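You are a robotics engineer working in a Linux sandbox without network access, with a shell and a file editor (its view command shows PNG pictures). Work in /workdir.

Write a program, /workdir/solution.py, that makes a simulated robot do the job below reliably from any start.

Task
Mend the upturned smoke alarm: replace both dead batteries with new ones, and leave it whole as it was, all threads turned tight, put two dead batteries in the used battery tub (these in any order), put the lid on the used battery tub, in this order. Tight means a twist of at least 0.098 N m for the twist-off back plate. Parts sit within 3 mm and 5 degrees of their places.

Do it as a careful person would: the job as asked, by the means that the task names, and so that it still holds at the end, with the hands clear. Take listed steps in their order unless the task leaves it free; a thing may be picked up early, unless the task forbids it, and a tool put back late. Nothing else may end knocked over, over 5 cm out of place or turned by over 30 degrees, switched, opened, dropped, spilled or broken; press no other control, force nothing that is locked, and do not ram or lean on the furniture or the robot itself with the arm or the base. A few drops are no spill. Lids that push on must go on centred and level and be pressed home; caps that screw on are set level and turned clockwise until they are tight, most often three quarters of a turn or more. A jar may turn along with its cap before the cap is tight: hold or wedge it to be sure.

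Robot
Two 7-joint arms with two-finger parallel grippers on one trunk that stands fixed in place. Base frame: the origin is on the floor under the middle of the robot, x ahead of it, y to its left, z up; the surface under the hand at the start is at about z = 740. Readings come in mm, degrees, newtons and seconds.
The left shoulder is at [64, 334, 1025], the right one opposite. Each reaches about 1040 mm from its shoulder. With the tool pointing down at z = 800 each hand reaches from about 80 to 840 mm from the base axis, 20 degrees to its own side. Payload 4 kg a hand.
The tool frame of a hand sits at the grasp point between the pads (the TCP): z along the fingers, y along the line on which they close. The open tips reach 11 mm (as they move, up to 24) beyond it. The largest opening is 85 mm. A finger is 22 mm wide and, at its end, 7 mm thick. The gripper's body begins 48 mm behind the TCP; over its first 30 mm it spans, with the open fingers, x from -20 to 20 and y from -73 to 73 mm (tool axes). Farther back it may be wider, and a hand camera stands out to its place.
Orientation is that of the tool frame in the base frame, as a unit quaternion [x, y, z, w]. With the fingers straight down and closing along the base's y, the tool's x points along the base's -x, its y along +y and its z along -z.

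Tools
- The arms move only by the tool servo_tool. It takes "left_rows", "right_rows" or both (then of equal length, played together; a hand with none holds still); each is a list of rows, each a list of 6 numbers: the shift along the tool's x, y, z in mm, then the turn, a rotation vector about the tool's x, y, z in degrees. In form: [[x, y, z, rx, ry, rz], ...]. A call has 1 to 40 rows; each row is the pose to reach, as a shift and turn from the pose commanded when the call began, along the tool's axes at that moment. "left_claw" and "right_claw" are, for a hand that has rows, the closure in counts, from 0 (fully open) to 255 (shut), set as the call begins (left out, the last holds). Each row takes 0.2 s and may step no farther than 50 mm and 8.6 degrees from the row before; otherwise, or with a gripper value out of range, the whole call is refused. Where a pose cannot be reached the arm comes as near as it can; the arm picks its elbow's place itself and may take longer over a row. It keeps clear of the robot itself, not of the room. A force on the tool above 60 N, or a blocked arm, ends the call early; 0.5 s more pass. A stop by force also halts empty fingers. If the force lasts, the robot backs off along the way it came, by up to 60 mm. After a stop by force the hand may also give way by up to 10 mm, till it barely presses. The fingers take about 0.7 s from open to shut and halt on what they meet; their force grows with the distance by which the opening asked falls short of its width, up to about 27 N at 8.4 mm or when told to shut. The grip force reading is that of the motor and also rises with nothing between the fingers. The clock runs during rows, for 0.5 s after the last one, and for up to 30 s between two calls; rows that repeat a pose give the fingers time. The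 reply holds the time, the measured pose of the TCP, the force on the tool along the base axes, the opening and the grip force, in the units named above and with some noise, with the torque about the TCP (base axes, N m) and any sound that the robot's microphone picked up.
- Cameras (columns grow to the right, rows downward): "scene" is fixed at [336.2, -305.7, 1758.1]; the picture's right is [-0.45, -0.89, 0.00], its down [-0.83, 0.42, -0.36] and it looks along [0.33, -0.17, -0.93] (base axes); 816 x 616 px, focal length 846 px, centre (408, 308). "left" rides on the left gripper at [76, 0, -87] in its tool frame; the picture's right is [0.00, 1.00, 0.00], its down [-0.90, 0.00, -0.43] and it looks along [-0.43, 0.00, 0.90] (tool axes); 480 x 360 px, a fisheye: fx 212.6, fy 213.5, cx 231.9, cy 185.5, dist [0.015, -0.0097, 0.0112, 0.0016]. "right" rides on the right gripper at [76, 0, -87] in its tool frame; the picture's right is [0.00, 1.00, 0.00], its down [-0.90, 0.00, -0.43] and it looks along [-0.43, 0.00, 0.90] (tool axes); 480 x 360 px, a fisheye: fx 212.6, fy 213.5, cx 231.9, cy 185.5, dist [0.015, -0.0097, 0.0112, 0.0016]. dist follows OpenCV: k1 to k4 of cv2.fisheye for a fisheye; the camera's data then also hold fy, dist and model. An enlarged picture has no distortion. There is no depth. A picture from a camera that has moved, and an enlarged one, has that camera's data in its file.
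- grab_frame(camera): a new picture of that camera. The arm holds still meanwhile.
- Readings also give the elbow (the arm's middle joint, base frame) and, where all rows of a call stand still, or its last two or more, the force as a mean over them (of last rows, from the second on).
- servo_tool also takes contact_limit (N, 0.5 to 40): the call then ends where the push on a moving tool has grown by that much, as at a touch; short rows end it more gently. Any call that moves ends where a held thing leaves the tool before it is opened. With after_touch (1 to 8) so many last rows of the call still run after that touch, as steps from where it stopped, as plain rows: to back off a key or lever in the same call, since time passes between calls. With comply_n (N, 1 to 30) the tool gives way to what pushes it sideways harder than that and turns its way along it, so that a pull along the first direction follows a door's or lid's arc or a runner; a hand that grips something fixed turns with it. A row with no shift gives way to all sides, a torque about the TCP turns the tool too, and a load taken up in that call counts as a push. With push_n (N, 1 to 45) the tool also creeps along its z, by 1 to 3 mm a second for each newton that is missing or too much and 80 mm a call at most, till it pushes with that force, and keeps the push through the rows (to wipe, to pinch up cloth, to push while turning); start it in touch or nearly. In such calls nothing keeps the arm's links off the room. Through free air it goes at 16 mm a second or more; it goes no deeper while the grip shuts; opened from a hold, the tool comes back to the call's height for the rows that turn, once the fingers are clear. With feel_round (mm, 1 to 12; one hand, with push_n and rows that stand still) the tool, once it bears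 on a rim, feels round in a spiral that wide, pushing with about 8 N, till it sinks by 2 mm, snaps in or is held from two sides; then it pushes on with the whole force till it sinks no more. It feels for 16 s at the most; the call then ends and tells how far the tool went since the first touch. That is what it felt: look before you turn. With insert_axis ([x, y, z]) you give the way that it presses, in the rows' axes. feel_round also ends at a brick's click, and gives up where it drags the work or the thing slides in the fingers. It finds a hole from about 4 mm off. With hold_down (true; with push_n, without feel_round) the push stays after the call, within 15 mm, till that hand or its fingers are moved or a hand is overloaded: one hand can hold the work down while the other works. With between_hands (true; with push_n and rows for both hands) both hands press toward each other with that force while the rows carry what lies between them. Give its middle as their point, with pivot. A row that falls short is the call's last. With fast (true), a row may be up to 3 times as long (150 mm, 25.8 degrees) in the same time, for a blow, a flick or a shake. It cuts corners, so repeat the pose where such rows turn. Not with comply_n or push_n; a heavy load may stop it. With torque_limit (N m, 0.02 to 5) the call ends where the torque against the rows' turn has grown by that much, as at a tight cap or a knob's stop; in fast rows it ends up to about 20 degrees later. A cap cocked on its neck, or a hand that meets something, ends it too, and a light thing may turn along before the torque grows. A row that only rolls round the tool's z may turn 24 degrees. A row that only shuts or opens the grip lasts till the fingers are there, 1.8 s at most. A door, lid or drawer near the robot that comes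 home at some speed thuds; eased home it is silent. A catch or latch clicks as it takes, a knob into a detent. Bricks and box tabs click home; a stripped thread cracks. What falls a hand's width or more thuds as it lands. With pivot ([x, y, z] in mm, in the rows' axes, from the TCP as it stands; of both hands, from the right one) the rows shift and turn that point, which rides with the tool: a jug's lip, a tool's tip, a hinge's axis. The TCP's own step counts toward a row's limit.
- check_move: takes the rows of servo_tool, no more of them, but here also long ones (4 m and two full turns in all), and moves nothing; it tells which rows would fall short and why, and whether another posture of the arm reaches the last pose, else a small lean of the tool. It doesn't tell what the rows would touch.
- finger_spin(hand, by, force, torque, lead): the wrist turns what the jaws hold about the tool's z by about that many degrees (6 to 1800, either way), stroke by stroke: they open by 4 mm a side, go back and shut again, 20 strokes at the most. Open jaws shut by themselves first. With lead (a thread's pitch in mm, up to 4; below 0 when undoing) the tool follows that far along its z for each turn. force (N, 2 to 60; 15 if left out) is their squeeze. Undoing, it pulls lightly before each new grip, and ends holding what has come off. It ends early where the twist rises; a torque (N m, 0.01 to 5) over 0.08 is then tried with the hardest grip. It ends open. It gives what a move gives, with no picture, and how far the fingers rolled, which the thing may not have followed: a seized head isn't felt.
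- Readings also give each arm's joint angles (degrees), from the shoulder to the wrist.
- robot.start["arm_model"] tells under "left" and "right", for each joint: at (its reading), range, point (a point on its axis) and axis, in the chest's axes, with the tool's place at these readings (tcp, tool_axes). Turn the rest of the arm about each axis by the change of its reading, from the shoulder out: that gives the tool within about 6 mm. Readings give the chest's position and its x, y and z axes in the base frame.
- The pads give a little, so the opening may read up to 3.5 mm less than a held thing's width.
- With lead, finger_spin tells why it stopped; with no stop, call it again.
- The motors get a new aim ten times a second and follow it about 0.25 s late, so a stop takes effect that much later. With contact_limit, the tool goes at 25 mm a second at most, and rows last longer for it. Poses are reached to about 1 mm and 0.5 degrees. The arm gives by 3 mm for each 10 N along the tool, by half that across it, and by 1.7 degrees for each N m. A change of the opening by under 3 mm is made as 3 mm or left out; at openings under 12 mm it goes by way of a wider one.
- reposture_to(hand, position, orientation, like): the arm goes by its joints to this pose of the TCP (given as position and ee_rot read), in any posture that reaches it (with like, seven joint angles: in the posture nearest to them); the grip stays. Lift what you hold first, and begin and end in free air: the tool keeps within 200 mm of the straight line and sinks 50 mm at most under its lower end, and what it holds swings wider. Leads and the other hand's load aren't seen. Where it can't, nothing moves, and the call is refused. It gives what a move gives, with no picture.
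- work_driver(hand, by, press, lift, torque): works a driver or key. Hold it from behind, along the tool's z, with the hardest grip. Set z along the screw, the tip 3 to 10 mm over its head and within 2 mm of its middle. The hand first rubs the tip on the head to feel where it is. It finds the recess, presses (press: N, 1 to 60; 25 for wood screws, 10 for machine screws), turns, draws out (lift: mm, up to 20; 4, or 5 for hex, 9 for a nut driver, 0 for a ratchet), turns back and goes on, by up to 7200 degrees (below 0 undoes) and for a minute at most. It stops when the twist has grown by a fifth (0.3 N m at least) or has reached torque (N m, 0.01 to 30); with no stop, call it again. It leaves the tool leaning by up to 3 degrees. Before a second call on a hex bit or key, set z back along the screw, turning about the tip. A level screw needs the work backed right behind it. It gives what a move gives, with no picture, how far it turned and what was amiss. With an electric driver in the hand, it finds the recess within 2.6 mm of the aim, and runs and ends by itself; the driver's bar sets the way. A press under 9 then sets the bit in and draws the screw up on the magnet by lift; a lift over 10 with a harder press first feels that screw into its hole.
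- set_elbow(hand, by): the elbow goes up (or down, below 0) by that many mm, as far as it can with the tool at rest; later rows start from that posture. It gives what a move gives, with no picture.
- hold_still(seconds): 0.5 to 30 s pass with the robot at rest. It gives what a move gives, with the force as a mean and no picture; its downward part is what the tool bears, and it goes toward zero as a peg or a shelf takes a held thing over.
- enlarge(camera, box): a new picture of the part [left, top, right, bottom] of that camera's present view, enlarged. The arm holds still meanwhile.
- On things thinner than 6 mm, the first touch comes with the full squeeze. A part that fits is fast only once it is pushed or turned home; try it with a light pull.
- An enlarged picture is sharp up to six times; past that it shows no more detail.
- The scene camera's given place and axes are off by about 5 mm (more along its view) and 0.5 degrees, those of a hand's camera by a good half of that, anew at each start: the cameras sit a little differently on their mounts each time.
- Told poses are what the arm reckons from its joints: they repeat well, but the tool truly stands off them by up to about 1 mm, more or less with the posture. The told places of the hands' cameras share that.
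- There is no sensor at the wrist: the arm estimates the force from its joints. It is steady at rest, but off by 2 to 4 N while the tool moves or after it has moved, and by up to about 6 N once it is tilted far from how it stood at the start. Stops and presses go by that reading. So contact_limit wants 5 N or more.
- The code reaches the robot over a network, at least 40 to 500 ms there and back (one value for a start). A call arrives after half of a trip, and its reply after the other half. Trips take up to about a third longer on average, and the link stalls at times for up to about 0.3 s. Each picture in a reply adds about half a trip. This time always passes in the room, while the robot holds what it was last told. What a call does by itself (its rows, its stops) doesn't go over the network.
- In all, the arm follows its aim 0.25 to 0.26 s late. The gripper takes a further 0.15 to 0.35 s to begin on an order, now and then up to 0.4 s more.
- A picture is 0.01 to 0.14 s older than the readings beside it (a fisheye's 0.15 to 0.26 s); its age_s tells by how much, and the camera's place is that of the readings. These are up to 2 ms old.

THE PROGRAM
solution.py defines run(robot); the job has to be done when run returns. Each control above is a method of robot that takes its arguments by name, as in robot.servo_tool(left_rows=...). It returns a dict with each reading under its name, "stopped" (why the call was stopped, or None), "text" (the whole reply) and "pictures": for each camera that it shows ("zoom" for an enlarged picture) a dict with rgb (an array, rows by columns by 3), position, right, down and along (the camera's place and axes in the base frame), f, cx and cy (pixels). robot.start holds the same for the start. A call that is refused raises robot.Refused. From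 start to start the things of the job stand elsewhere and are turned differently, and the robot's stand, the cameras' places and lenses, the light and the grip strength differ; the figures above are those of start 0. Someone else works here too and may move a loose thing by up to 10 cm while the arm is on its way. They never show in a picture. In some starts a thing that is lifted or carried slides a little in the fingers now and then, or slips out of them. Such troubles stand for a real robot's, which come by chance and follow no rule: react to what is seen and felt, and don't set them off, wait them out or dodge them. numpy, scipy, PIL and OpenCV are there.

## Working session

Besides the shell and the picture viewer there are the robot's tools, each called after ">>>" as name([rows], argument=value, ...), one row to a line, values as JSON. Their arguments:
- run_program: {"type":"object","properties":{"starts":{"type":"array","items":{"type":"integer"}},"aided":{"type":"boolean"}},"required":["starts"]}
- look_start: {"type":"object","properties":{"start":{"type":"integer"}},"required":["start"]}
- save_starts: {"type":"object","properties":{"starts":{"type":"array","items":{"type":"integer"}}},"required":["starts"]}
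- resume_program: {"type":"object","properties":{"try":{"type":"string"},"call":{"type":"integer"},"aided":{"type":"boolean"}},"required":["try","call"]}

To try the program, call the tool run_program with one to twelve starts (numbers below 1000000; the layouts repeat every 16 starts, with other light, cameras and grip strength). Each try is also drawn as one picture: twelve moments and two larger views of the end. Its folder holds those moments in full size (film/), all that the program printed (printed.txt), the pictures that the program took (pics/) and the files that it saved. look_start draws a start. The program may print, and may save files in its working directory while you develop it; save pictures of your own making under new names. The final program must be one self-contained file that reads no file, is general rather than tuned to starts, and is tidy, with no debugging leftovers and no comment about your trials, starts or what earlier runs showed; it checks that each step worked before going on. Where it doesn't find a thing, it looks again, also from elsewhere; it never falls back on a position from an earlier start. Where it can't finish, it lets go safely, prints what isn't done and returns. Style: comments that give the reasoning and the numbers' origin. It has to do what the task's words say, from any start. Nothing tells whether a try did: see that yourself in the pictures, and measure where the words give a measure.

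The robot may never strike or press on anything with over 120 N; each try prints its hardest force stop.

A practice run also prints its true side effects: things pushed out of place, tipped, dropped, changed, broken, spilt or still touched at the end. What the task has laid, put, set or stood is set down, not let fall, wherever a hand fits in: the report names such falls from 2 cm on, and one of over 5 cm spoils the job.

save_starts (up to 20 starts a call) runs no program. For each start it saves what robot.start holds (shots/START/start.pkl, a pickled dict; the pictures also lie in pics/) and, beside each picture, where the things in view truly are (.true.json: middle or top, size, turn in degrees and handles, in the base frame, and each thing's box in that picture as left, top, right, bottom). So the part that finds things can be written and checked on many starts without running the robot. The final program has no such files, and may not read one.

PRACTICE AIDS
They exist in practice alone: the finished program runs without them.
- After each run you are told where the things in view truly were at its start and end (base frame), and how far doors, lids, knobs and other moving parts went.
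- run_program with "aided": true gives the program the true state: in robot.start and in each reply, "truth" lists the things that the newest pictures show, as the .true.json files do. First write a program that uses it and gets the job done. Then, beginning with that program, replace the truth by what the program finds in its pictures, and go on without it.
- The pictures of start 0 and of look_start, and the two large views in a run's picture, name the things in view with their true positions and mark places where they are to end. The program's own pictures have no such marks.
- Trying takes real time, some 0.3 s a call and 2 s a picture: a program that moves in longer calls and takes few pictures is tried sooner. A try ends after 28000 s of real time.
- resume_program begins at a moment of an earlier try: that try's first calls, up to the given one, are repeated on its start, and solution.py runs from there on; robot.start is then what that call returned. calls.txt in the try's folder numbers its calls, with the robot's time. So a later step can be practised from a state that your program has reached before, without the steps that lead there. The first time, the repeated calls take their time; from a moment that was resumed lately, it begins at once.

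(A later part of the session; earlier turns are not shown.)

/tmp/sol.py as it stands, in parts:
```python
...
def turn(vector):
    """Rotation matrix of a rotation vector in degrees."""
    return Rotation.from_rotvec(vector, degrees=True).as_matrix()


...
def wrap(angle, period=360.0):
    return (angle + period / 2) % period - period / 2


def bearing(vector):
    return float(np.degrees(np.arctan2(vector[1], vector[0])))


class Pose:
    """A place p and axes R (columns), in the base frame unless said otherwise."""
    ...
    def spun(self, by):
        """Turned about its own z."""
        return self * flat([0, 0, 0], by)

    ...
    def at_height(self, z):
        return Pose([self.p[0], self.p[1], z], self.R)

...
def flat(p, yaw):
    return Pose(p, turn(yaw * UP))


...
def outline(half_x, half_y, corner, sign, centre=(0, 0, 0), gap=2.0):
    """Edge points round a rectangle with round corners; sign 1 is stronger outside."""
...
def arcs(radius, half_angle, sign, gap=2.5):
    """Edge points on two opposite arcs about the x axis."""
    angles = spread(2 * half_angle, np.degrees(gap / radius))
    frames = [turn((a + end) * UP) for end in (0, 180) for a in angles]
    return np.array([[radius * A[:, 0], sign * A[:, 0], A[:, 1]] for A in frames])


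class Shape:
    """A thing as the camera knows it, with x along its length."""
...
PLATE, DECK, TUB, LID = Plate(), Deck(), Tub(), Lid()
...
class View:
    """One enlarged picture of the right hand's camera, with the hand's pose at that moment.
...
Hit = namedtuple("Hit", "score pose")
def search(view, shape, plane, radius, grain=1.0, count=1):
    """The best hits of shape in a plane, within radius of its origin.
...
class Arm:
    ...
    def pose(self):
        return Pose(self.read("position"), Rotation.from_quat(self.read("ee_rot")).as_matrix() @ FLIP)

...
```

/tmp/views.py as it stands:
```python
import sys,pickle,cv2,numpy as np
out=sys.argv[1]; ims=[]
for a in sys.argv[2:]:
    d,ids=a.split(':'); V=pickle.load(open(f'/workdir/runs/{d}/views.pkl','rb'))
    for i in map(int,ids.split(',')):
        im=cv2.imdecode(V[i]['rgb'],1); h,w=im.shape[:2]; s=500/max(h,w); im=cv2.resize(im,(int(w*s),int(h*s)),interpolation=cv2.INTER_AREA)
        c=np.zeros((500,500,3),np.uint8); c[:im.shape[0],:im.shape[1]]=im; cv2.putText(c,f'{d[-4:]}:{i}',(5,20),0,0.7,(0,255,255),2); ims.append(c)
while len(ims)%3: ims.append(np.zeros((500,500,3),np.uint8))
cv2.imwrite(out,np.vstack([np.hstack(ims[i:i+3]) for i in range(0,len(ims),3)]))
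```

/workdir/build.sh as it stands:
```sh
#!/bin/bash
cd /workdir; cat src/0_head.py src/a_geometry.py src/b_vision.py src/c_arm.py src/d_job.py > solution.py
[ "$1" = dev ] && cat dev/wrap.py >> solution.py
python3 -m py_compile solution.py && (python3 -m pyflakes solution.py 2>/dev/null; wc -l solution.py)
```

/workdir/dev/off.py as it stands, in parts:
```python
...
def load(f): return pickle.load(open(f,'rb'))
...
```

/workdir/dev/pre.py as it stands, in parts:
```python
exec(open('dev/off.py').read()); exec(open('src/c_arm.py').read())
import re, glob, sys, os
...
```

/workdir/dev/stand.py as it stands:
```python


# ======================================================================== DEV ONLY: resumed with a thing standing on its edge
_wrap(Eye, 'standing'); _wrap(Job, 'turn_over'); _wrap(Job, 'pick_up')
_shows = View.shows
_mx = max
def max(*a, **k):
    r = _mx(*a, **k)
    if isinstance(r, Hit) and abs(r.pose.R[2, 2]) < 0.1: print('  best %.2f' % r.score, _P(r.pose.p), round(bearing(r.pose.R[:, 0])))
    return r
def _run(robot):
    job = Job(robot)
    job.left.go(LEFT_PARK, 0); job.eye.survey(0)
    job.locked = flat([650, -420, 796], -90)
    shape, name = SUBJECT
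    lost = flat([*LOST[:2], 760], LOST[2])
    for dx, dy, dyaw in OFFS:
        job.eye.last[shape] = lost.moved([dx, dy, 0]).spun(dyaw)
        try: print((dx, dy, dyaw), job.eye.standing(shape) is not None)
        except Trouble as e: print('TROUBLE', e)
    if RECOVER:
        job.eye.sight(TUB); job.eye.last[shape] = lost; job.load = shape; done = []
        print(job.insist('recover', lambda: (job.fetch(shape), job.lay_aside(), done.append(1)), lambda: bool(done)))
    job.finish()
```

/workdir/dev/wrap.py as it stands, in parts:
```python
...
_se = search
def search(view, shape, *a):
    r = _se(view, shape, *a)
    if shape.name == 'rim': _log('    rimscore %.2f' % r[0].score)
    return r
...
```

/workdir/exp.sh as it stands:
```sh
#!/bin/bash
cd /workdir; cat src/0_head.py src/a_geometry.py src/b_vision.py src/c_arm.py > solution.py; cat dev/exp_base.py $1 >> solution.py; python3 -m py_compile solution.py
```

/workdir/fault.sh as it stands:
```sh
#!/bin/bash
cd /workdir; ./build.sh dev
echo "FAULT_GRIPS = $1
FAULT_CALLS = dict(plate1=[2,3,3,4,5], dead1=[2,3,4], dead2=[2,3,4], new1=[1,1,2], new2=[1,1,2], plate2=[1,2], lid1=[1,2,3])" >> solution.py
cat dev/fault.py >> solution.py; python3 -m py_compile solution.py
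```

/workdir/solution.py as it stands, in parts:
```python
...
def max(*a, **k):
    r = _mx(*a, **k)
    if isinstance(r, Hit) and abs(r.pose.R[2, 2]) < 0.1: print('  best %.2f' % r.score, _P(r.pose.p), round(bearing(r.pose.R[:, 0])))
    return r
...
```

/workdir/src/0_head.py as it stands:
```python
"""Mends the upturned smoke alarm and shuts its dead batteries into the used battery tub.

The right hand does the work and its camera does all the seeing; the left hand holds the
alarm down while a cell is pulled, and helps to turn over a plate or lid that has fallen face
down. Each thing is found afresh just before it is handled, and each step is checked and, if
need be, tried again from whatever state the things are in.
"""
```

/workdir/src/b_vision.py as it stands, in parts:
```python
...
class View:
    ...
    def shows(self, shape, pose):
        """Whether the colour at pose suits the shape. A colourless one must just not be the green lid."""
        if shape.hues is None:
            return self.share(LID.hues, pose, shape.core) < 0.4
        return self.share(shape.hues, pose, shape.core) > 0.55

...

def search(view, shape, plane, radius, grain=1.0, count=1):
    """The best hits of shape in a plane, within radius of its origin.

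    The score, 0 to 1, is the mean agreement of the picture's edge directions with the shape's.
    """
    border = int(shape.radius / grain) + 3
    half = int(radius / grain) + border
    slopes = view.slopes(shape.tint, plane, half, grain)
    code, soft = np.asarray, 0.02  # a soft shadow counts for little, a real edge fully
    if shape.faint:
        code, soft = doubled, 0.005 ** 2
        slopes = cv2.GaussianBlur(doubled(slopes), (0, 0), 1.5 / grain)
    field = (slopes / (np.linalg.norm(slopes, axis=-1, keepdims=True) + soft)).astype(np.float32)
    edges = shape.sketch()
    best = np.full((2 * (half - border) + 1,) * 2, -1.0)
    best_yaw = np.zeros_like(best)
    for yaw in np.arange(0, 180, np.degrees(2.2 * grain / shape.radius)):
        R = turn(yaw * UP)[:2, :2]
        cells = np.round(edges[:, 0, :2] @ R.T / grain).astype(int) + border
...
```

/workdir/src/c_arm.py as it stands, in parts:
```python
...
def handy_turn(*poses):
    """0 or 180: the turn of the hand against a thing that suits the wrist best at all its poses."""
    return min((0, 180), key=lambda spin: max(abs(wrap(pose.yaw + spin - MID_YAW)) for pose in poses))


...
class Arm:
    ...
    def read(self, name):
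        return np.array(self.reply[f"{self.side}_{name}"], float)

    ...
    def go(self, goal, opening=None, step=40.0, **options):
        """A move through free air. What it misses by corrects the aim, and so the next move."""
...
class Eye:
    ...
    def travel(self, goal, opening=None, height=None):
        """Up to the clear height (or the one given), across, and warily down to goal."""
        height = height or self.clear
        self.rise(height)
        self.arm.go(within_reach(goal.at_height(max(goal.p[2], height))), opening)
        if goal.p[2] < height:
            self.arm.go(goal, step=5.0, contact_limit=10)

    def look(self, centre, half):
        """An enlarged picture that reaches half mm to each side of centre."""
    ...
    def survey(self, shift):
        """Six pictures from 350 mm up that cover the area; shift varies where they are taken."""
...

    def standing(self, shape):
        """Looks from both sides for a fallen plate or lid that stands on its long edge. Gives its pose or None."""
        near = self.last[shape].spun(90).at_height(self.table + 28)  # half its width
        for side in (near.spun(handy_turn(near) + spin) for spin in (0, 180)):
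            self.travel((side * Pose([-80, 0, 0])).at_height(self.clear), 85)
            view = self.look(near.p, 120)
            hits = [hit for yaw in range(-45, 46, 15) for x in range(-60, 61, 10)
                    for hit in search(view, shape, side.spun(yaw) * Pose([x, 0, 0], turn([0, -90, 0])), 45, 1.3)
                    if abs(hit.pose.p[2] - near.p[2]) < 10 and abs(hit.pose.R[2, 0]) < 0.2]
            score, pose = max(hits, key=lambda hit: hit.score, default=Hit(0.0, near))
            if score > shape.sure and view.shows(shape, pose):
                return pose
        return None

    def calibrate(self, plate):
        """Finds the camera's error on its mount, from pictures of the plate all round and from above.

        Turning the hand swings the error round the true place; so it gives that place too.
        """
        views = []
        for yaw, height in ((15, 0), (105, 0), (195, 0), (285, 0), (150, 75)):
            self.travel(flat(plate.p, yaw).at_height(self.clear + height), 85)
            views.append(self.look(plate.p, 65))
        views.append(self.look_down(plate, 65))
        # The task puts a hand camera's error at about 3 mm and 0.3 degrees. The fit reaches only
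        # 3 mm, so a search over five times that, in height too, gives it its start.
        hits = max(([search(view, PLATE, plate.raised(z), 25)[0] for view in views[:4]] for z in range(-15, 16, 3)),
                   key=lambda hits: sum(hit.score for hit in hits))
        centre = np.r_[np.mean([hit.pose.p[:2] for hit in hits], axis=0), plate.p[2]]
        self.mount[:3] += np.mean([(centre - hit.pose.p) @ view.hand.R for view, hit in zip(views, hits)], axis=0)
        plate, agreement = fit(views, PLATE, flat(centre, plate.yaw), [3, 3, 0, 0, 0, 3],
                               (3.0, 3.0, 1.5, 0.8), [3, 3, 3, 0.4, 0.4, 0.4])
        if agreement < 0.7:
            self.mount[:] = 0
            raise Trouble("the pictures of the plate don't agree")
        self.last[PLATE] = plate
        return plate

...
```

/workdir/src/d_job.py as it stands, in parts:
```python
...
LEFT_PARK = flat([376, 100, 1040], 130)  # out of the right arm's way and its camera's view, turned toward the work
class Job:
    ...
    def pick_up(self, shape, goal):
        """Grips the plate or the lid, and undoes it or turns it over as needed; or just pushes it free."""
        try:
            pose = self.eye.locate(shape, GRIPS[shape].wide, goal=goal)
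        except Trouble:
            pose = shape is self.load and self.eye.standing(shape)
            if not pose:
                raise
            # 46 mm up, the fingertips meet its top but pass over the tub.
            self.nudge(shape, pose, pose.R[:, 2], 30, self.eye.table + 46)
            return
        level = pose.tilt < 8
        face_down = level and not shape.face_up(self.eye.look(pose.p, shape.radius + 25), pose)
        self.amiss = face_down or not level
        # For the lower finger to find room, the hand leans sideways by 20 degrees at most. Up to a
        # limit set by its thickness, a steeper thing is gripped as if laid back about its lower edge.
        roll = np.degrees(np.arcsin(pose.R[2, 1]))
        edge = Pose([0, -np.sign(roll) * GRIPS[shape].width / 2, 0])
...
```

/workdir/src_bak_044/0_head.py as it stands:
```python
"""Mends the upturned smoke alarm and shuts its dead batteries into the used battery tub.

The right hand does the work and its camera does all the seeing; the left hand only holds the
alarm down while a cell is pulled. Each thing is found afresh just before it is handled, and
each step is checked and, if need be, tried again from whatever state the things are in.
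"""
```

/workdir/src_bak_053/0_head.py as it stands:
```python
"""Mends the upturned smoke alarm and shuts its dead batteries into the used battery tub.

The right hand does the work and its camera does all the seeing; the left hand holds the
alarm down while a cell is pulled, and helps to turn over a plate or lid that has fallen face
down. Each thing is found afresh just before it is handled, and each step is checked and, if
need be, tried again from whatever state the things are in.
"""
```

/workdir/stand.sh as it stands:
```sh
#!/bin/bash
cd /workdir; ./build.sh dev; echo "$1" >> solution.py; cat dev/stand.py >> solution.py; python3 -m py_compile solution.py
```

>>> resume_program(try="053_start180", call=213, aided=true)

```text
start 180: the program ran to its end; ended at 434 s after 0 calls; force stops 0; side effects: none; picture: runs/054_start180/film.png
truly, at the start (base frame, mm): fresh battery middle [674.0, -583.0, 751.0], turned -88.0 degrees; fresh battery middle [722.0, -582.0, 751.0], turned 92.0 degrees; twist-off back plate middle [650.0, -420.0, 795.0], turned -90.0 degrees; used battery tub top [554.0, -219.0, 744.0], turned 0.0 degrees; used battery tub middle [554.0, -219.0, 758.0], turned 0.0 degrees; white terminal plug middle [546.0, 11.0, 756.0], turned -90.0 degrees; orange terminal plug middle [546.0, -41.0, 756.0], turned -90.0 degrees; blue terminal plug middle [546.0, 63.0, 756.0], turned -90.0 degrees; yellow terminal plug middle [546.0, -93.0, 756.0], turned -90.0 degrees; grey relay middle [604.0, 11.0, 758.0], turned -90.0 degrees; upturned smoke alarm middle [650.0, -420.0, 771.0], turned -90.0 degrees; red fuse carrier middle [604.0, -41.0, 756.0], turned -90.0 degrees; grey relay middle [604.0, 63.0, 758.0], turned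 -90.0 degrees; red fuse carrier middle [604.0, -93.0, 756.0], turned -90.0 degrees; small clear tray middle [698.0, -582.0, 746.0], turned -88.0 degrees; dark parts holder middle [645.0, -15.0, 748.0], turned -90.0 degrees
truly, at the end (base frame, mm): fresh battery middle [636.0, -421.0, 783.0], turned -89.0 degrees; fresh battery middle [665.0, -421.0, 783.0], turned -89.0 degrees; twist-off back plate middle [511.0, -435.0, 767.0], turned 0.0 degrees; dead battery middle [553.0, -224.0, 751.0], turned 0.0 degrees; dead battery middle [554.0, -207.0, 751.0], turned 4.0 degrees; used battery tub top [554.0, -220.0, 744.0], turned 0.0 degrees; used battery tub middle [554.0, -220.0, 758.0], turned 0.0 degrees; upturned smoke alarm middle [650.0, -420.0, 771.0], turned -89.0 degrees; small clear tray middle [697.0, -582.0, 746.0], turned -88.0 degrees; green tub lid middle [726.0, -290.0, 745.0], turned -99.0 degrees; blue terminal plug middle [546.0, 63.0, 756.0], turned -90.0 degrees; white terminal plug middle [546.0, 11.0, 756.0], turned -90.0 degrees; yellow terminal plug middle [546.0, -93.0, 756.0], turned -90.0 degrees; red fuse carrier middle [604.0, -93.0, 756.0], turned -90.0 degrees; orange terminal plug middle [546.0, -41.0, 756.0], turned -90.0 degrees; grey relay middle [604.0, 63.0, 758.0], turned -90.0 degrees
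Traceback (most recent call last):
  File "solution.py", line 1490, in run
    try: _run(_R(robot))
         ~~~~^^^^^^^^^^^
  File "solution.py", line 1506, in _run
    job = Job(robot)
  File "solution.py", line 839, in __init__
    self.eye = Eye(robot, self.right)
               ~~~^^^^^^^^^^^^^^^^^^^
  File "solution.py", line 628, in __init__
    self.lens = robot.start["pictures"]["right"]
                ~~~~~~~~~~~~~~~~~~~~~~~^^^^^^^^^
KeyError: 'right'
```

```bash
cd /workdir; sed -i "s/^    job = Job(robot)$/    robot.start = dict(robot.start, pictures=robot.grab_frame(camera='right')['pictures']); job = Job(robot)/" dev/stand.py; ./stand.sh "SUBJECT=(PLATE,'twist'); LOST=(510,-421,0); RECOVER=True; OFFS=[(0,0,0),(20,30,25),(-25,-45,-30),(-60,150,0)]"
```

```text
1493 solution.py
```

>>> resume_program(try="053_start180", call=213, aided=true)

```text
start 180: the program ran to its end; ended at 1379 s after 342 calls; force stops 0; side effects: none; picture: runs/055_start180/film.png
truly, at the start (base frame, mm): fresh battery middle [674.0, -583.0, 751.0], turned -88.0 degrees; fresh battery middle [722.0, -582.0, 751.0], turned 92.0 degrees; twist-off back plate middle [650.0, -420.0, 795.0], turned -90.0 degrees; used battery tub top [554.0, -219.0, 744.0], turned 0.0 degrees; used battery tub middle [554.0, -219.0, 758.0], turned 0.0 degrees; white terminal plug middle [546.0, 11.0, 756.0], turned -90.0 degrees; orange terminal plug middle [546.0, -41.0, 756.0], turned -90.0 degrees; blue terminal plug middle [546.0, 63.0, 756.0], turned -90.0 degrees; yellow terminal plug middle [546.0, -93.0, 756.0], turned -90.0 degrees; grey relay middle [604.0, 11.0, 758.0], turned -90.0 degrees; upturned smoke alarm middle [650.0, -420.0, 771.0],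 turned -90.0 degrees; red fuse carrier middle [604.0, -41.0, 756.0], turned -90.0 degrees; grey relay middle [604.0, 63.0, 758.0], turned -90.0 degrees; red fuse carrier middle [604.0, -93.0, 756.0], turned -90.0 degrees; small clear tray middle [698.0, -582.0, 746.0], turned -88.0 degrees; dark parts holder middle [645.0, -15.0, 748.0], turned -90.0 degrees
truly, at the end (base frame, mm): fresh battery middle [636.0, -421.0, 783.0], turned -89.0 degrees; fresh battery middle [665.0, -421.0, 783.0], turned -89.0 degrees; twist-off back plate middle [511.0, -435.0, 767.0], turned 0.0 degrees; dead battery middle [553.0, -224.0, 751.0], turned 0.0 degrees; dead battery middle [554.0, -207.0, 751.0], turned 4.0 degrees; used battery tub top [554.0, -220.0, 744.0], turned 0.0 degrees; used battery tub middle [554.0, -220.0, 758.0], turned 0.0 degrees; upturned smoke alarm middle [650.0, -420.0, 771.0], turned -89.0 degrees; green tub lid middle [726.0, -290.0, 745.0], turned -99.0 degrees; yellow terminal plug middle [546.0, -93.0, 756.0], turned -90.0 degrees; red fuse carrier middle [604.0, -93.0, 756.0], turned -90.0 degrees; blue terminal plug middle [546.0, 63.0, 756.0], turned -90.0 degrees; wing nut middle [662.0, -93.0, 755.0], turned -90.0 degrees; white terminal plug middle [546.0, 11.0, 756.0], turned -90.0 degrees; orange terminal plug middle [546.0, -41.0, 756.0], turned -90.0 degrees; small clear tray middle [697.0, -582.0, 746.0], turned -88.0 degrees
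  best 0.36 [ 542.4 -460.7  768. ] 165
  best 0.46 [ 510.  -431.   764.1] 0
(0, 0, 0) False
  best 0.36 [ 514.6 -453.3  768. ] -155
  best 0.48 [ 508.  -419.2  774.5] -5
(20, 30, 25) False
  best 0.45 [ 512.3 -426.   771.9] 0
(-25, -45, -30) False
  best 0.28 [ 506.8 -271.2  770.6] 135
  best 0.16 [ 411.7 -248.9  766.7] -30
(-60, 150, 0) False
  best 0.49 [ 510.  -431.   762.8] 0
While trying to recover: the back plate is nowhere to be seen
  best 0.48 [ 510.  -431.   762.8] 0
While trying to recover: the back plate is nowhere to be seen
  best 0.46 [ 510.  -431.   762.8] 0
While trying to recover: the back plate is nowhere to be seen
  best 0.48 [ 510.  -431.   762.8] 0
While trying to recover: the back plate is nowhere to be seen
  best 0.47 [ 510.  -431.   764.1] 0
While trying to recover: the back plate is nowhere to be seen
  best 0.47 [ 510.  -431.   764.1] 0
While trying to recover: the back plate is nowhere to be seen
  best 0.47 [ 510.  -431.   764.1] 0
While trying to recover: the back plate is nowhere to be seen
False
```

```bash
cd /workdir; grep -A6 "> standing" runs/055_start180/log.txt | grep "view\|standing" | head -14 | cut -c1-100; python3 /tmp/views.py m0.png 055_start180:6,7,8,9,10,11
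```

```text
> standing back plate
      #13 view 6
      #16 view 7
> standing back plate
      #19 view 8
      #22 view 9
> standing back plate
      #24 view 10
      #27 view 11
> standing back plate
      #29 view 12
      #32 view 13
> standing back plate
      #78 view 39
```

View /workdir/m0.png

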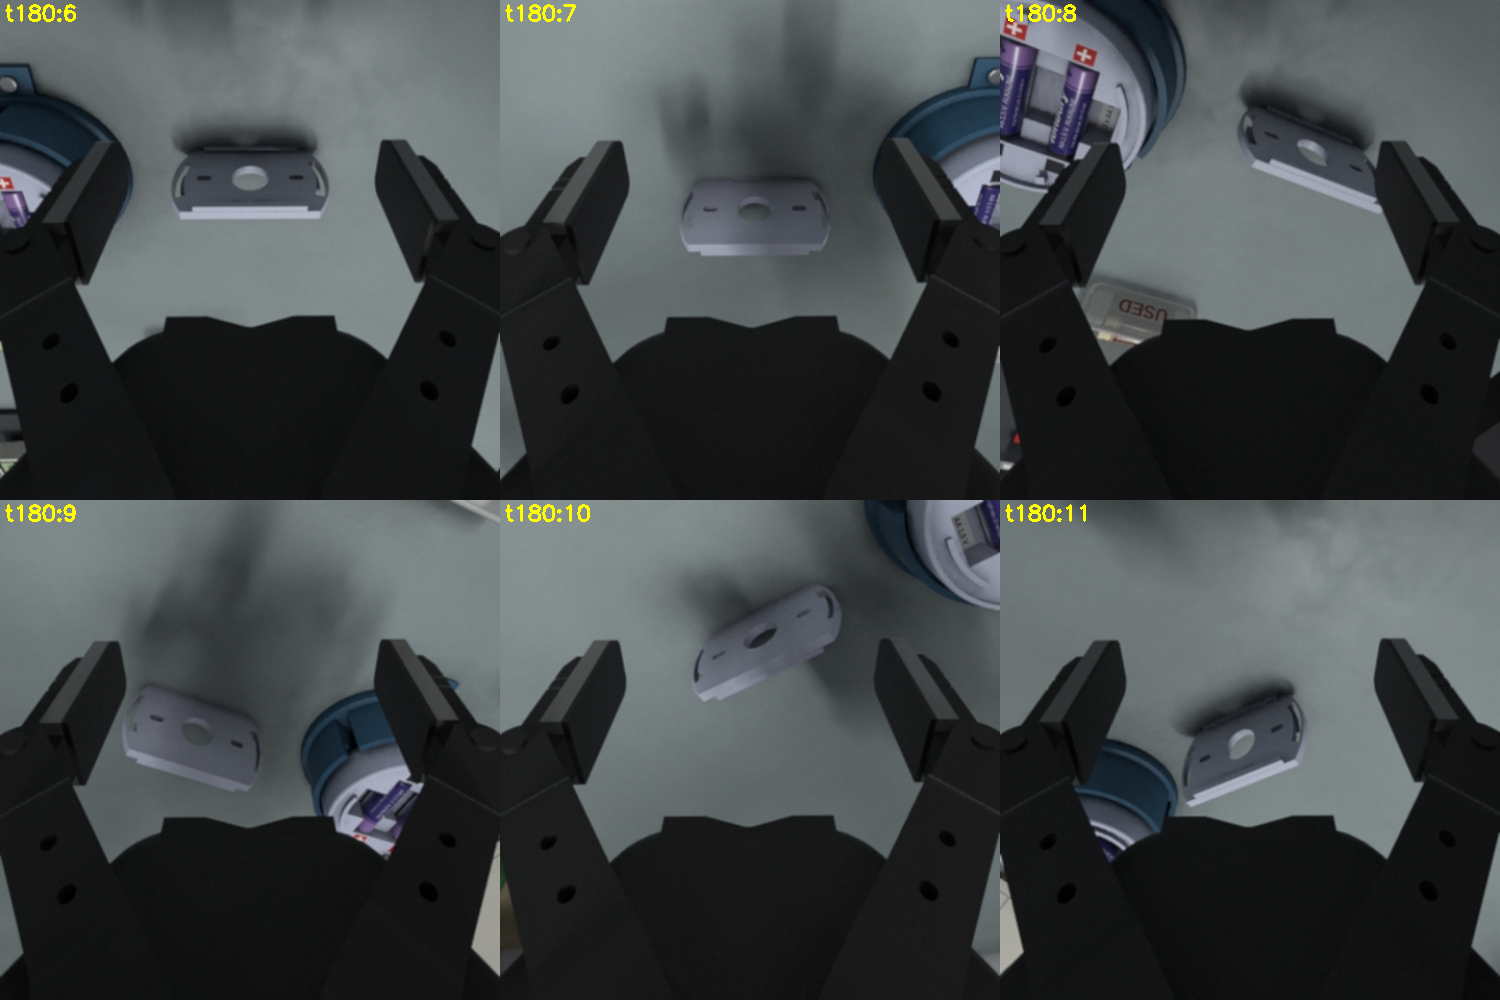

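```bash
cd /workdir; ./build.sh >/dev/null; cp solution.py /tmp/sol.py; cat > /tmp/st.py <<'E'
import sys,pickle,cv2,numpy as np,copy,time
sys.path.insert(0,'/tmp'); from sol import *
def mk(v):
    p=dict(v,rgb=cv2.imdecode(v['rgb'],1)[:,:,::-1]); return View(p,Pose(v['tcp'],v['R']),v['mount'],v['cast'])
V=pickle.load(open('/workdir/runs/055_start180/views.pkl','rb'))
def S(points,faint):
    s=Shape('x',47,5,points); s.faint=faint; return s
sides=outline(38,27,0,1); sides=sides[np.abs(sides[:,1,1])>0.9]
outl=np.concatenate([sides,arcs(47,35,1)])
shapes=dict(holes_faint=S(PLATE.points,True),outl_faint=S(outl,True),both=S(np.concatenate([outl,PLATE.points]),True))
for i in range(6,14):
    view=mk(V[i]); side=flat(view.hand.p,view.hand.yaw)*Pose([80,0,0]); side=side.at_height(768); out=[]
    for n,shape in shapes.items():
        t=time.time()
        hits=[hit for yaw in range(-45,46,15) for x in range(-60,61,10) for hit in search(view,shape,side.spun(yaw)*Pose([x,0,0],turn([0,-90,0])),45,1.3) if abs(hit.pose.p[2]-768)<10 and abs(hit.pose.R[2,0])<0.2]
        h=max(hits,key=lambda h:h.score,default=Hit(0,side)); out.append('%s %.2f %s %d'%(n,h.score,h.pose.p.round(),wrap(bearing(h.pose.R[:,0]),180)))
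    print(i,' | '.join(out),round(time.time()-t,1))
E
python3 /tmp/st.py
```

```text
6 holes_faint 0.88 [ 511. -441.  769.] 0 | outl_faint 0.92 [ 512. -431.  762.] 0 | both 0.83 [ 512. -441.  771.] 0 10.6
7 holes_faint 0.81 [ 510. -431.  763.] 0 | outl_faint 0.79 [ 510. -431.  769.] 0 | both 0.76 [ 510. -431.  763.] 0 12.4
8 holes_faint 0.76 [ 515. -440.  771.] -4 | outl_faint 0.79 [ 511. -429.  762.] -4 | both 0.67 [ 516. -440.  771.] -4 10.6
9 holes_faint 0.83 [ 510. -429.  764.] -4 | outl_faint 0.83 [ 510. -429.  762.] -4 | both 0.82 [ 510. -429.  764.] -4 11.1
10 holes_faint 0.79 [ 512. -426.  772.] 0 | outl_faint 0.00 [ 485. -466.  768.] 60 | both 0.63 [ 514. -426.  773.] 0 10.1
11 holes_faint 0.93 [ 512. -436.  763.] 0 | outl_faint 0.91 [ 517. -426.  760.] 0 | both 0.86 [ 512. -436.  763.] 0 10.5
12 holes_faint 0.37 [ 524. -261.  771.] -45 | outl_faint 0.00 [ 450. -271.  768.] 89 | both 0.00 [ 450. -271.  768.] 89 11.4
13 holes_faint 0.34 [ 402. -264.  777.] 29 | outl_faint 0.37 [ 495. -321.  774.] 14 | both 0.28 [ 483. -286.  771.] 29 11.0
```

```bash
cd /workdir; python3 - <<'E'
p='src/b_vision.py'; s=open(p).read()
s=s.replace("def search(view, shape, plane, radius, grain=1.0, count=1):","def search(view, shape, plane, radius, grain=1.0, count=1, faint=False):")
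s=s.replace("    if shape.faint:\n","    if faint or shape.faint:\n")
open(p,'w').write(s)
p='src/c_arm.py'; s=open(p).read()
old=s[s.index("    def standing(self"):s.index("    def calibrate(self")]
new='''    def standing(self, shape):
        """Looks from both sides for a fallen plate or lid that stands on its long edge. Gives its pose or None."""
        near = self.last[shape].spun(90).at_height(self.table + 28)  # half its width
        for side in (near.spun(handy_turn(near) + spin) for spin in (0, 180)):
            self.travel((side * Pose([-80, 0, 0])).at_height(self.clear), 85)
            view = self.look(near.p, 120)
            walls = [side.spun(yaw) * Pose([x, 0, 0], turn([0, -90, 0]))
                     for yaw in range(-45, 46, 15) for x in range(-60, 61, 10)]
            # An upright face lies in shade, so the holes in it may show lighter as well as darker.
            hits = [search(view, shape, wall, 45, 1.3, faint=True)[0] for wall in walls]
            for score, pose in sorted(hits, key=lambda hit: -hit.score):
                on_edge = abs(pose.p[2] - near.p[2]) < 10 and abs(pose.R[2, 0]) < 0.2
                if score > shape.sure and on_edge and view.shows(shape, pose):
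                    return pose
        return None

'''
s=s.replace(old,new); open(p,'w').write(s)
p='src/d_job.py'; s=open(p).read()
s=s.replace("pose.R[:, 2], 30, self.eye.table + 46)","pose.R[:, 2], 35, self.eye.table + 46)"); open(p,'w').write(s)
p='dev/wrap.py'; s=open(p).read()
s=s.replace("def search(view, shape, *a):\n    r = _se(view, shape, *a)","def search(view, shape, *a, **k):\n    r = _se(view, shape, *a, **k)"); open(p,'w').write(s)
p='dev/stand.py'; s=open(p).read()
i=s.index("_shows = "); j=s.index("def _run(robot):")
s=s[:i]+s[j:]
s=s.replace("job.eye.standing(shape) is not None","(lambda p: p and (p.p.round(), round(bearing(p.R[:, 0]))))(job.eye.standing(shape))")
s=s.replace("    job.left.go(LEFT_PARK, 0); job.eye.survey(0)\n","    job.left.go(LEFT_PARK, 0); job.eye.survey(0); job.eye.mount[:] = MOUNT\n")
open(p,'w').write(s)
E
grep -h "mount" runs/053_start180/log.txt runs/049_start156/log.txt runs/049_start161/log.txt runs/053_start181/log.txt; grep -h "<  locate" runs/049_start156/log.txt | head -1;  grep -h "fit back plate 6" runs/049_start156/log.txt runs/049_start161/log.txt | cut -c1-80
M=$(grep -h "mount" runs/053_start180/log.txt | sed 's/.*mount //'); ./stand.sh "MOUNT=$M; SUBJECT=(PLATE,'twist'); LOST=(510,-421,0); RECOVER=True; OFFS=[(-60,150,0)]"
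```

```text
   table 739.46 mount [-1.22, 0.8, 4.72, 0.18, 0.05, -0.11]
   table 739.26 mount [0.11, 0.12, -10.26, 0.05, -0.09, 0.15]
   table 739.86 mount [-0.96, 0.3, 3.56, -0.14, 0.16, -0.09]
   table 739.36 mount [-0.05, -1.1, -4.04, -0.41, 0.05, -0.25]
<  locate [ 569.2 -278.7  750.6] y114.3 l[-0.1  0. ]
    fit back plate 6 [ 650.  -420.   795.3] y-90.0 l[0. 0.] q0.97  TRUE d=[ 0.  
    fit back plate 6 [ 650.3 -420.3  795.9] y-90.0 l[0. 0.] q0.96  TRUE d=[ 0.3 
1495 solution.py
```

>>> resume_program(try="053_start180", call=213, aided=true)

```text
start 180: the program ran to its end; ended at 735 s after 129 calls; force stops 0; side effects: none; picture: runs/056_start180/film.png
truly, at the start (base frame, mm): fresh battery middle [674.0, -583.0, 751.0], turned -88.0 degrees; fresh battery middle [722.0, -582.0, 751.0], turned 92.0 degrees; twist-off back plate middle [650.0, -420.0, 795.0], turned -90.0 degrees; used battery tub top [554.0, -219.0, 744.0], turned 0.0 degrees; used battery tub middle [554.0, -219.0, 758.0], turned 0.0 degrees; white terminal plug middle [546.0, 11.0, 756.0], turned -90.0 degrees; orange terminal plug middle [546.0, -41.0, 756.0], turned -90.0 degrees; blue terminal plug middle [546.0, 63.0, 756.0], turned -90.0 degrees; yellow terminal plug middle [546.0, -93.0, 756.0], turned -90.0 degrees; grey relay middle [604.0, 11.0, 758.0], turned -90.0 degrees; upturned smoke alarm middle [650.0, -420.0, 771.0], turned -90.0 degrees; red fuse carrier middle [604.0, -41.0, 756.0], turned -90.0 degrees; grey relay middle [604.0, 63.0, 758.0], turned -90.0 degrees; red fuse carrier middle [604.0, -93.0, 756.0], turned -90.0 degrees; small clear tray middle [698.0, -582.0, 746.0], turned -88.0 degrees; dark parts holder middle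 [645.0, -15.0, 748.0], turned -90.0 degrees
truly, at the end (base frame, mm): fresh battery middle [636.0, -421.0, 783.0], turned -89.0 degrees; fresh battery middle [665.0, -421.0, 783.0], turned -89.0 degrees; twist-off back plate middle [528.0, -350.0, 744.0], turned -30.0 degrees; dead battery middle [553.0, -224.0, 751.0], turned 0.0 degrees; dead battery middle [554.0, -207.0, 751.0], turned 4.0 degrees; used battery tub top [554.0, -220.0, 744.0], turned 0.0 degrees; used battery tub middle [554.0, -220.0, 758.0], turned 0.0 degrees; upturned smoke alarm middle [650.0, -420.0, 771.0], turned -89.0 degrees; green tub lid middle [726.0, -290.0, 745.0], turned -99.0 degrees; yellow terminal plug middle [546.0, -93.0, 756.0], turned -90.0 degrees; red fuse carrier middle [604.0, -93.0, 756.0], turned -90.0 degrees; blue terminal plug middle [546.0, 63.0, 756.0], turned -90.0 degrees; wing nut middle [662.0, -93.0, 755.0], turned -90.0 degrees; small clear tray middle [697.0, -582.0, 746.0], turned -88.0 degrees; white terminal plug middle [546.0, 11.0, 756.0], turned -90.0 degrees; orange terminal plug middle [546.0, -41.0, 756.0], turned -90.0 degrees
(-60, 150, 0) None
True
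```

```bash
cd /workdir; M=$(grep -h "mount" runs/049_start161/log.txt | sed 's/.*mount //'); ./stand.sh "MOUNT=$M; SUBJECT=(LID,'green'); LOST=(516,-249,-127); RECOVER=True; OFFS=[(0,0,0),(20,30,25),(-25,-35,-30),(-60,-200,0)]"
```

```text
1495 solution.py
```

>>> resume_program(try="049_start161", call=45, aided=true)

```text
start 161: the program ran to its end; ended at 424 s after 126 calls; force stops 0; side effects: none; picture: runs/057_start161/film.png
truly, at the start (base frame, mm): fresh battery middle [583.0, -549.0, 751.0], turned -97.0 degrees; fresh battery middle [630.0, -555.0, 751.0], turned 83.0 degrees; twist-off back plate middle [650.0, -420.0, 795.0], turned -90.0 degrees; dead battery middle [664.0, -421.0, 783.0], turned -90.0 degrees; used battery tub top [573.0, -246.0, 744.0], turned -117.0 degrees; used battery tub middle [573.0, -246.0, 758.0], turned -117.0 degrees; orange terminal plug middle [546.0, -41.0, 756.0], turned -90.0 degrees; yellow terminal plug middle [546.0, -93.0, 756.0], turned -90.0 degrees; white terminal plug middle [546.0, 11.0, 756.0], turned -90.0 degrees; red fuse carrier middle [604.0, -41.0, 756.0], turned -90.0 degrees; grey relay middle [604.0, 11.0, 758.0], turned -90.0 degrees; red fuse carrier middle [604.0, -93.0, 756.0], turned -90.0 degrees; blue terminal plug middle [546.0, 63.0, 756.0], turned -90.0 degrees; grey relay middle [604.0, 63.0, 758.0], turned -90.0 degrees; brass thumb nut middle [662.0, -41.0, 753.0], turned -90.0 degrees; brass thumb nut middle [662.0, 11.0, 753.0], turned -90.0 degrees
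truly, at the end (base frame, mm): fresh battery middle [583.0, -549.0, 751.0], turned -97.0 degrees; fresh battery middle [630.0, -555.0, 751.0], turned 83.0 degrees; twist-off back plate middle [650.0, -420.0, 795.0], turned -90.0 degrees; dead battery middle [665.0, -421.0, 783.0], turned -90.0 degrees; used battery tub top [573.0, -246.0, 744.0], turned -117.0 degrees; used battery tub middle [573.0, -246.0, 758.0], turned -117.0 degrees; green tub lid middle [512.0, -419.0, 745.0], turned -180.0 degrees; upturned smoke alarm middle [650.0, -420.0, 771.0], turned -90.0 degrees; small clear tray middle [607.0, -552.0, 746.0], turned -97.0 degrees; blue terminal plug middle [546.0, 63.0, 756.0], turned -90.0 degrees; white terminal plug middle [546.0, 11.0, 756.0], turned -90.0 degrees; orange terminal plug middle [546.0, -41.0, 756.0], turned -90.0 degrees; grey relay middle [604.0, 63.0, 758.0], turned -90.0 degrees; yellow terminal plug middle [546.0, -93.0, 756.0], turned -90.0 degrees; grey relay middle [604.0, 11.0, 758.0], turned -90.0 degrees; red fuse carrier middle [604.0, -93.0, 756.0], turned -90.0 degrees
(0, 0, 0) (array([ 499., -237.,  765.]), -112)
(20, 30, 25) (array([ 503., -240.,  773.]), -117)
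(-25, -35, -30) (array([ 498., -239.,  763.]), -112)
(-60, -200, 0) None
True
```

```bash
cd /workdir; M=$(grep -h "mount" runs/049_start156/log.txt | sed 's/.*mount //'); ./stand.sh "MOUNT=$M; SUBJECT=(LID,'green'); LOST=(389,-350,173); RECOVER=True; OFFS=[(0,0,0),(20,30,25),(-25,-25,-30)]"
```

```text
1495 solution.py
```

>>> resume_program(try="049_start156", call=212, aided=true)

```text
start 156: the program ran to its end; ended at 718 s after 117 calls; force stops 0; side effects: none; picture: runs/058_start156/film.png
truly, at the start (base frame, mm): fresh battery middle [513.0, -544.0, 751.0], turned -95.0 degrees; fresh battery middle [561.0, -548.0, 751.0], turned 85.0 degrees; twist-off back plate middle [650.0, -420.0, 795.0], turned -90.0 degrees; dead battery middle [665.0, -421.0, 783.0], turned -90.0 degrees; used battery tub top [407.0, -392.0, 744.0], turned -16.0 degrees; used battery tub middle [407.0, -392.0, 758.0], turned -16.0 degrees; small clear tray middle [537.0, -546.0, 746.0], turned -95.0 degrees; yellow terminal plug middle [546.0, -93.0, 756.0], turned -90.0 degrees; orange terminal plug middle [546.0, -41.0, 756.0], turned -90.0 degrees; upturned smoke alarm middle [650.0, -420.0, 771.0], turned -90.0 degrees; white terminal plug middle [546.0, 11.0, 756.0], turned -90.0 degrees; red fuse carrier middle [604.0, -93.0, 756.0], turned -90.0 degrees; red fuse carrier middle [604.0, -41.0, 756.0], turned -90.0 degrees; blue terminal plug middle [546.0, 63.0, 756.0], turned -90.0 degrees; grey relay middle [604.0, 11.0, 758.0], turned -90.0 degrees; grey relay middle [604.0, 63.0, 758.0], turned -90.0 degrees
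truly, at the end (base frame, mm): fresh battery middle [513.0, -544.0, 751.0], turned -95.0 degrees; fresh battery middle [561.0, -548.0, 751.0], turned 85.0 degrees; twist-off back plate middle [650.0, -420.0, 795.0], turned -90.0 degrees; dead battery middle [665.0, -421.0, 783.0], turned -90.0 degrees; used battery tub top [407.0, -392.0, 744.0], turned -16.0 degrees; used battery tub middle [407.0, -392.0, 758.0], turned -16.0 degrees; green tub lid middle [529.0, -350.0, 745.0], turned -30.0 degrees; upturned smoke alarm middle [650.0, -420.0, 771.0], turned -90.0 degrees; small clear tray middle [537.0, -546.0, 746.0], turned -95.0 degrees; yellow terminal plug middle [546.0, -93.0, 756.0], turned -90.0 degrees; red fuse carrier middle [604.0, -93.0, 756.0], turned -90.0 degrees; blue terminal plug middle [546.0, 63.0, 756.0], turned -90.0 degrees; wing nut middle [662.0, -93.0, 755.0], turned -90.0 degrees; white terminal plug middle [546.0, 11.0, 756.0], turned -90.0 degrees; orange terminal plug middle [546.0, -41.0, 756.0], turned -90.0 degrees; battery leaflet middle [869.0, -436.0, 873.0], turned -93.0 degrees
(0, 0, 0) (array([ 399., -332.,  776.]), 158)
(20, 30, 25) (array([ 404., -339.,  772.]), 168)
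(-25, -25, -30) (array([ 403., -326.,  763.]), -22)
True
```

```bash
cd /workdir; for d in 056_start180 057_start161 058_start156; do echo $d $(grep -o "^> \(nudge\|turn_over\|lay_aside\|grip\)" runs/$d/log.txt | cut -c3-); done; cp -r src src_bak_058; echo "_wrap(Eye, 'standing'); _wrap(Job, 'turn_over')" >> dev/wrap.py; sed -i "s/_wrap(Eye, 'standing'); _wrap(Job, 'turn_over'); //" dev/stand.py; sed -i "s/_wrap(Job, 'turn_over'); //" dev/drops2.py dev/flip*.py; ./fault.sh "['plate1','dead1','new2','plate2','lid1']"
```

```text
056_start180 nudge grip turn_over lay_aside grip lay_aside
057_start161 nudge grip turn_over lay_aside grip lay_aside
058_start156 nudge grip turn_over lay_aside grip lay_aside
1496 solution.py
```

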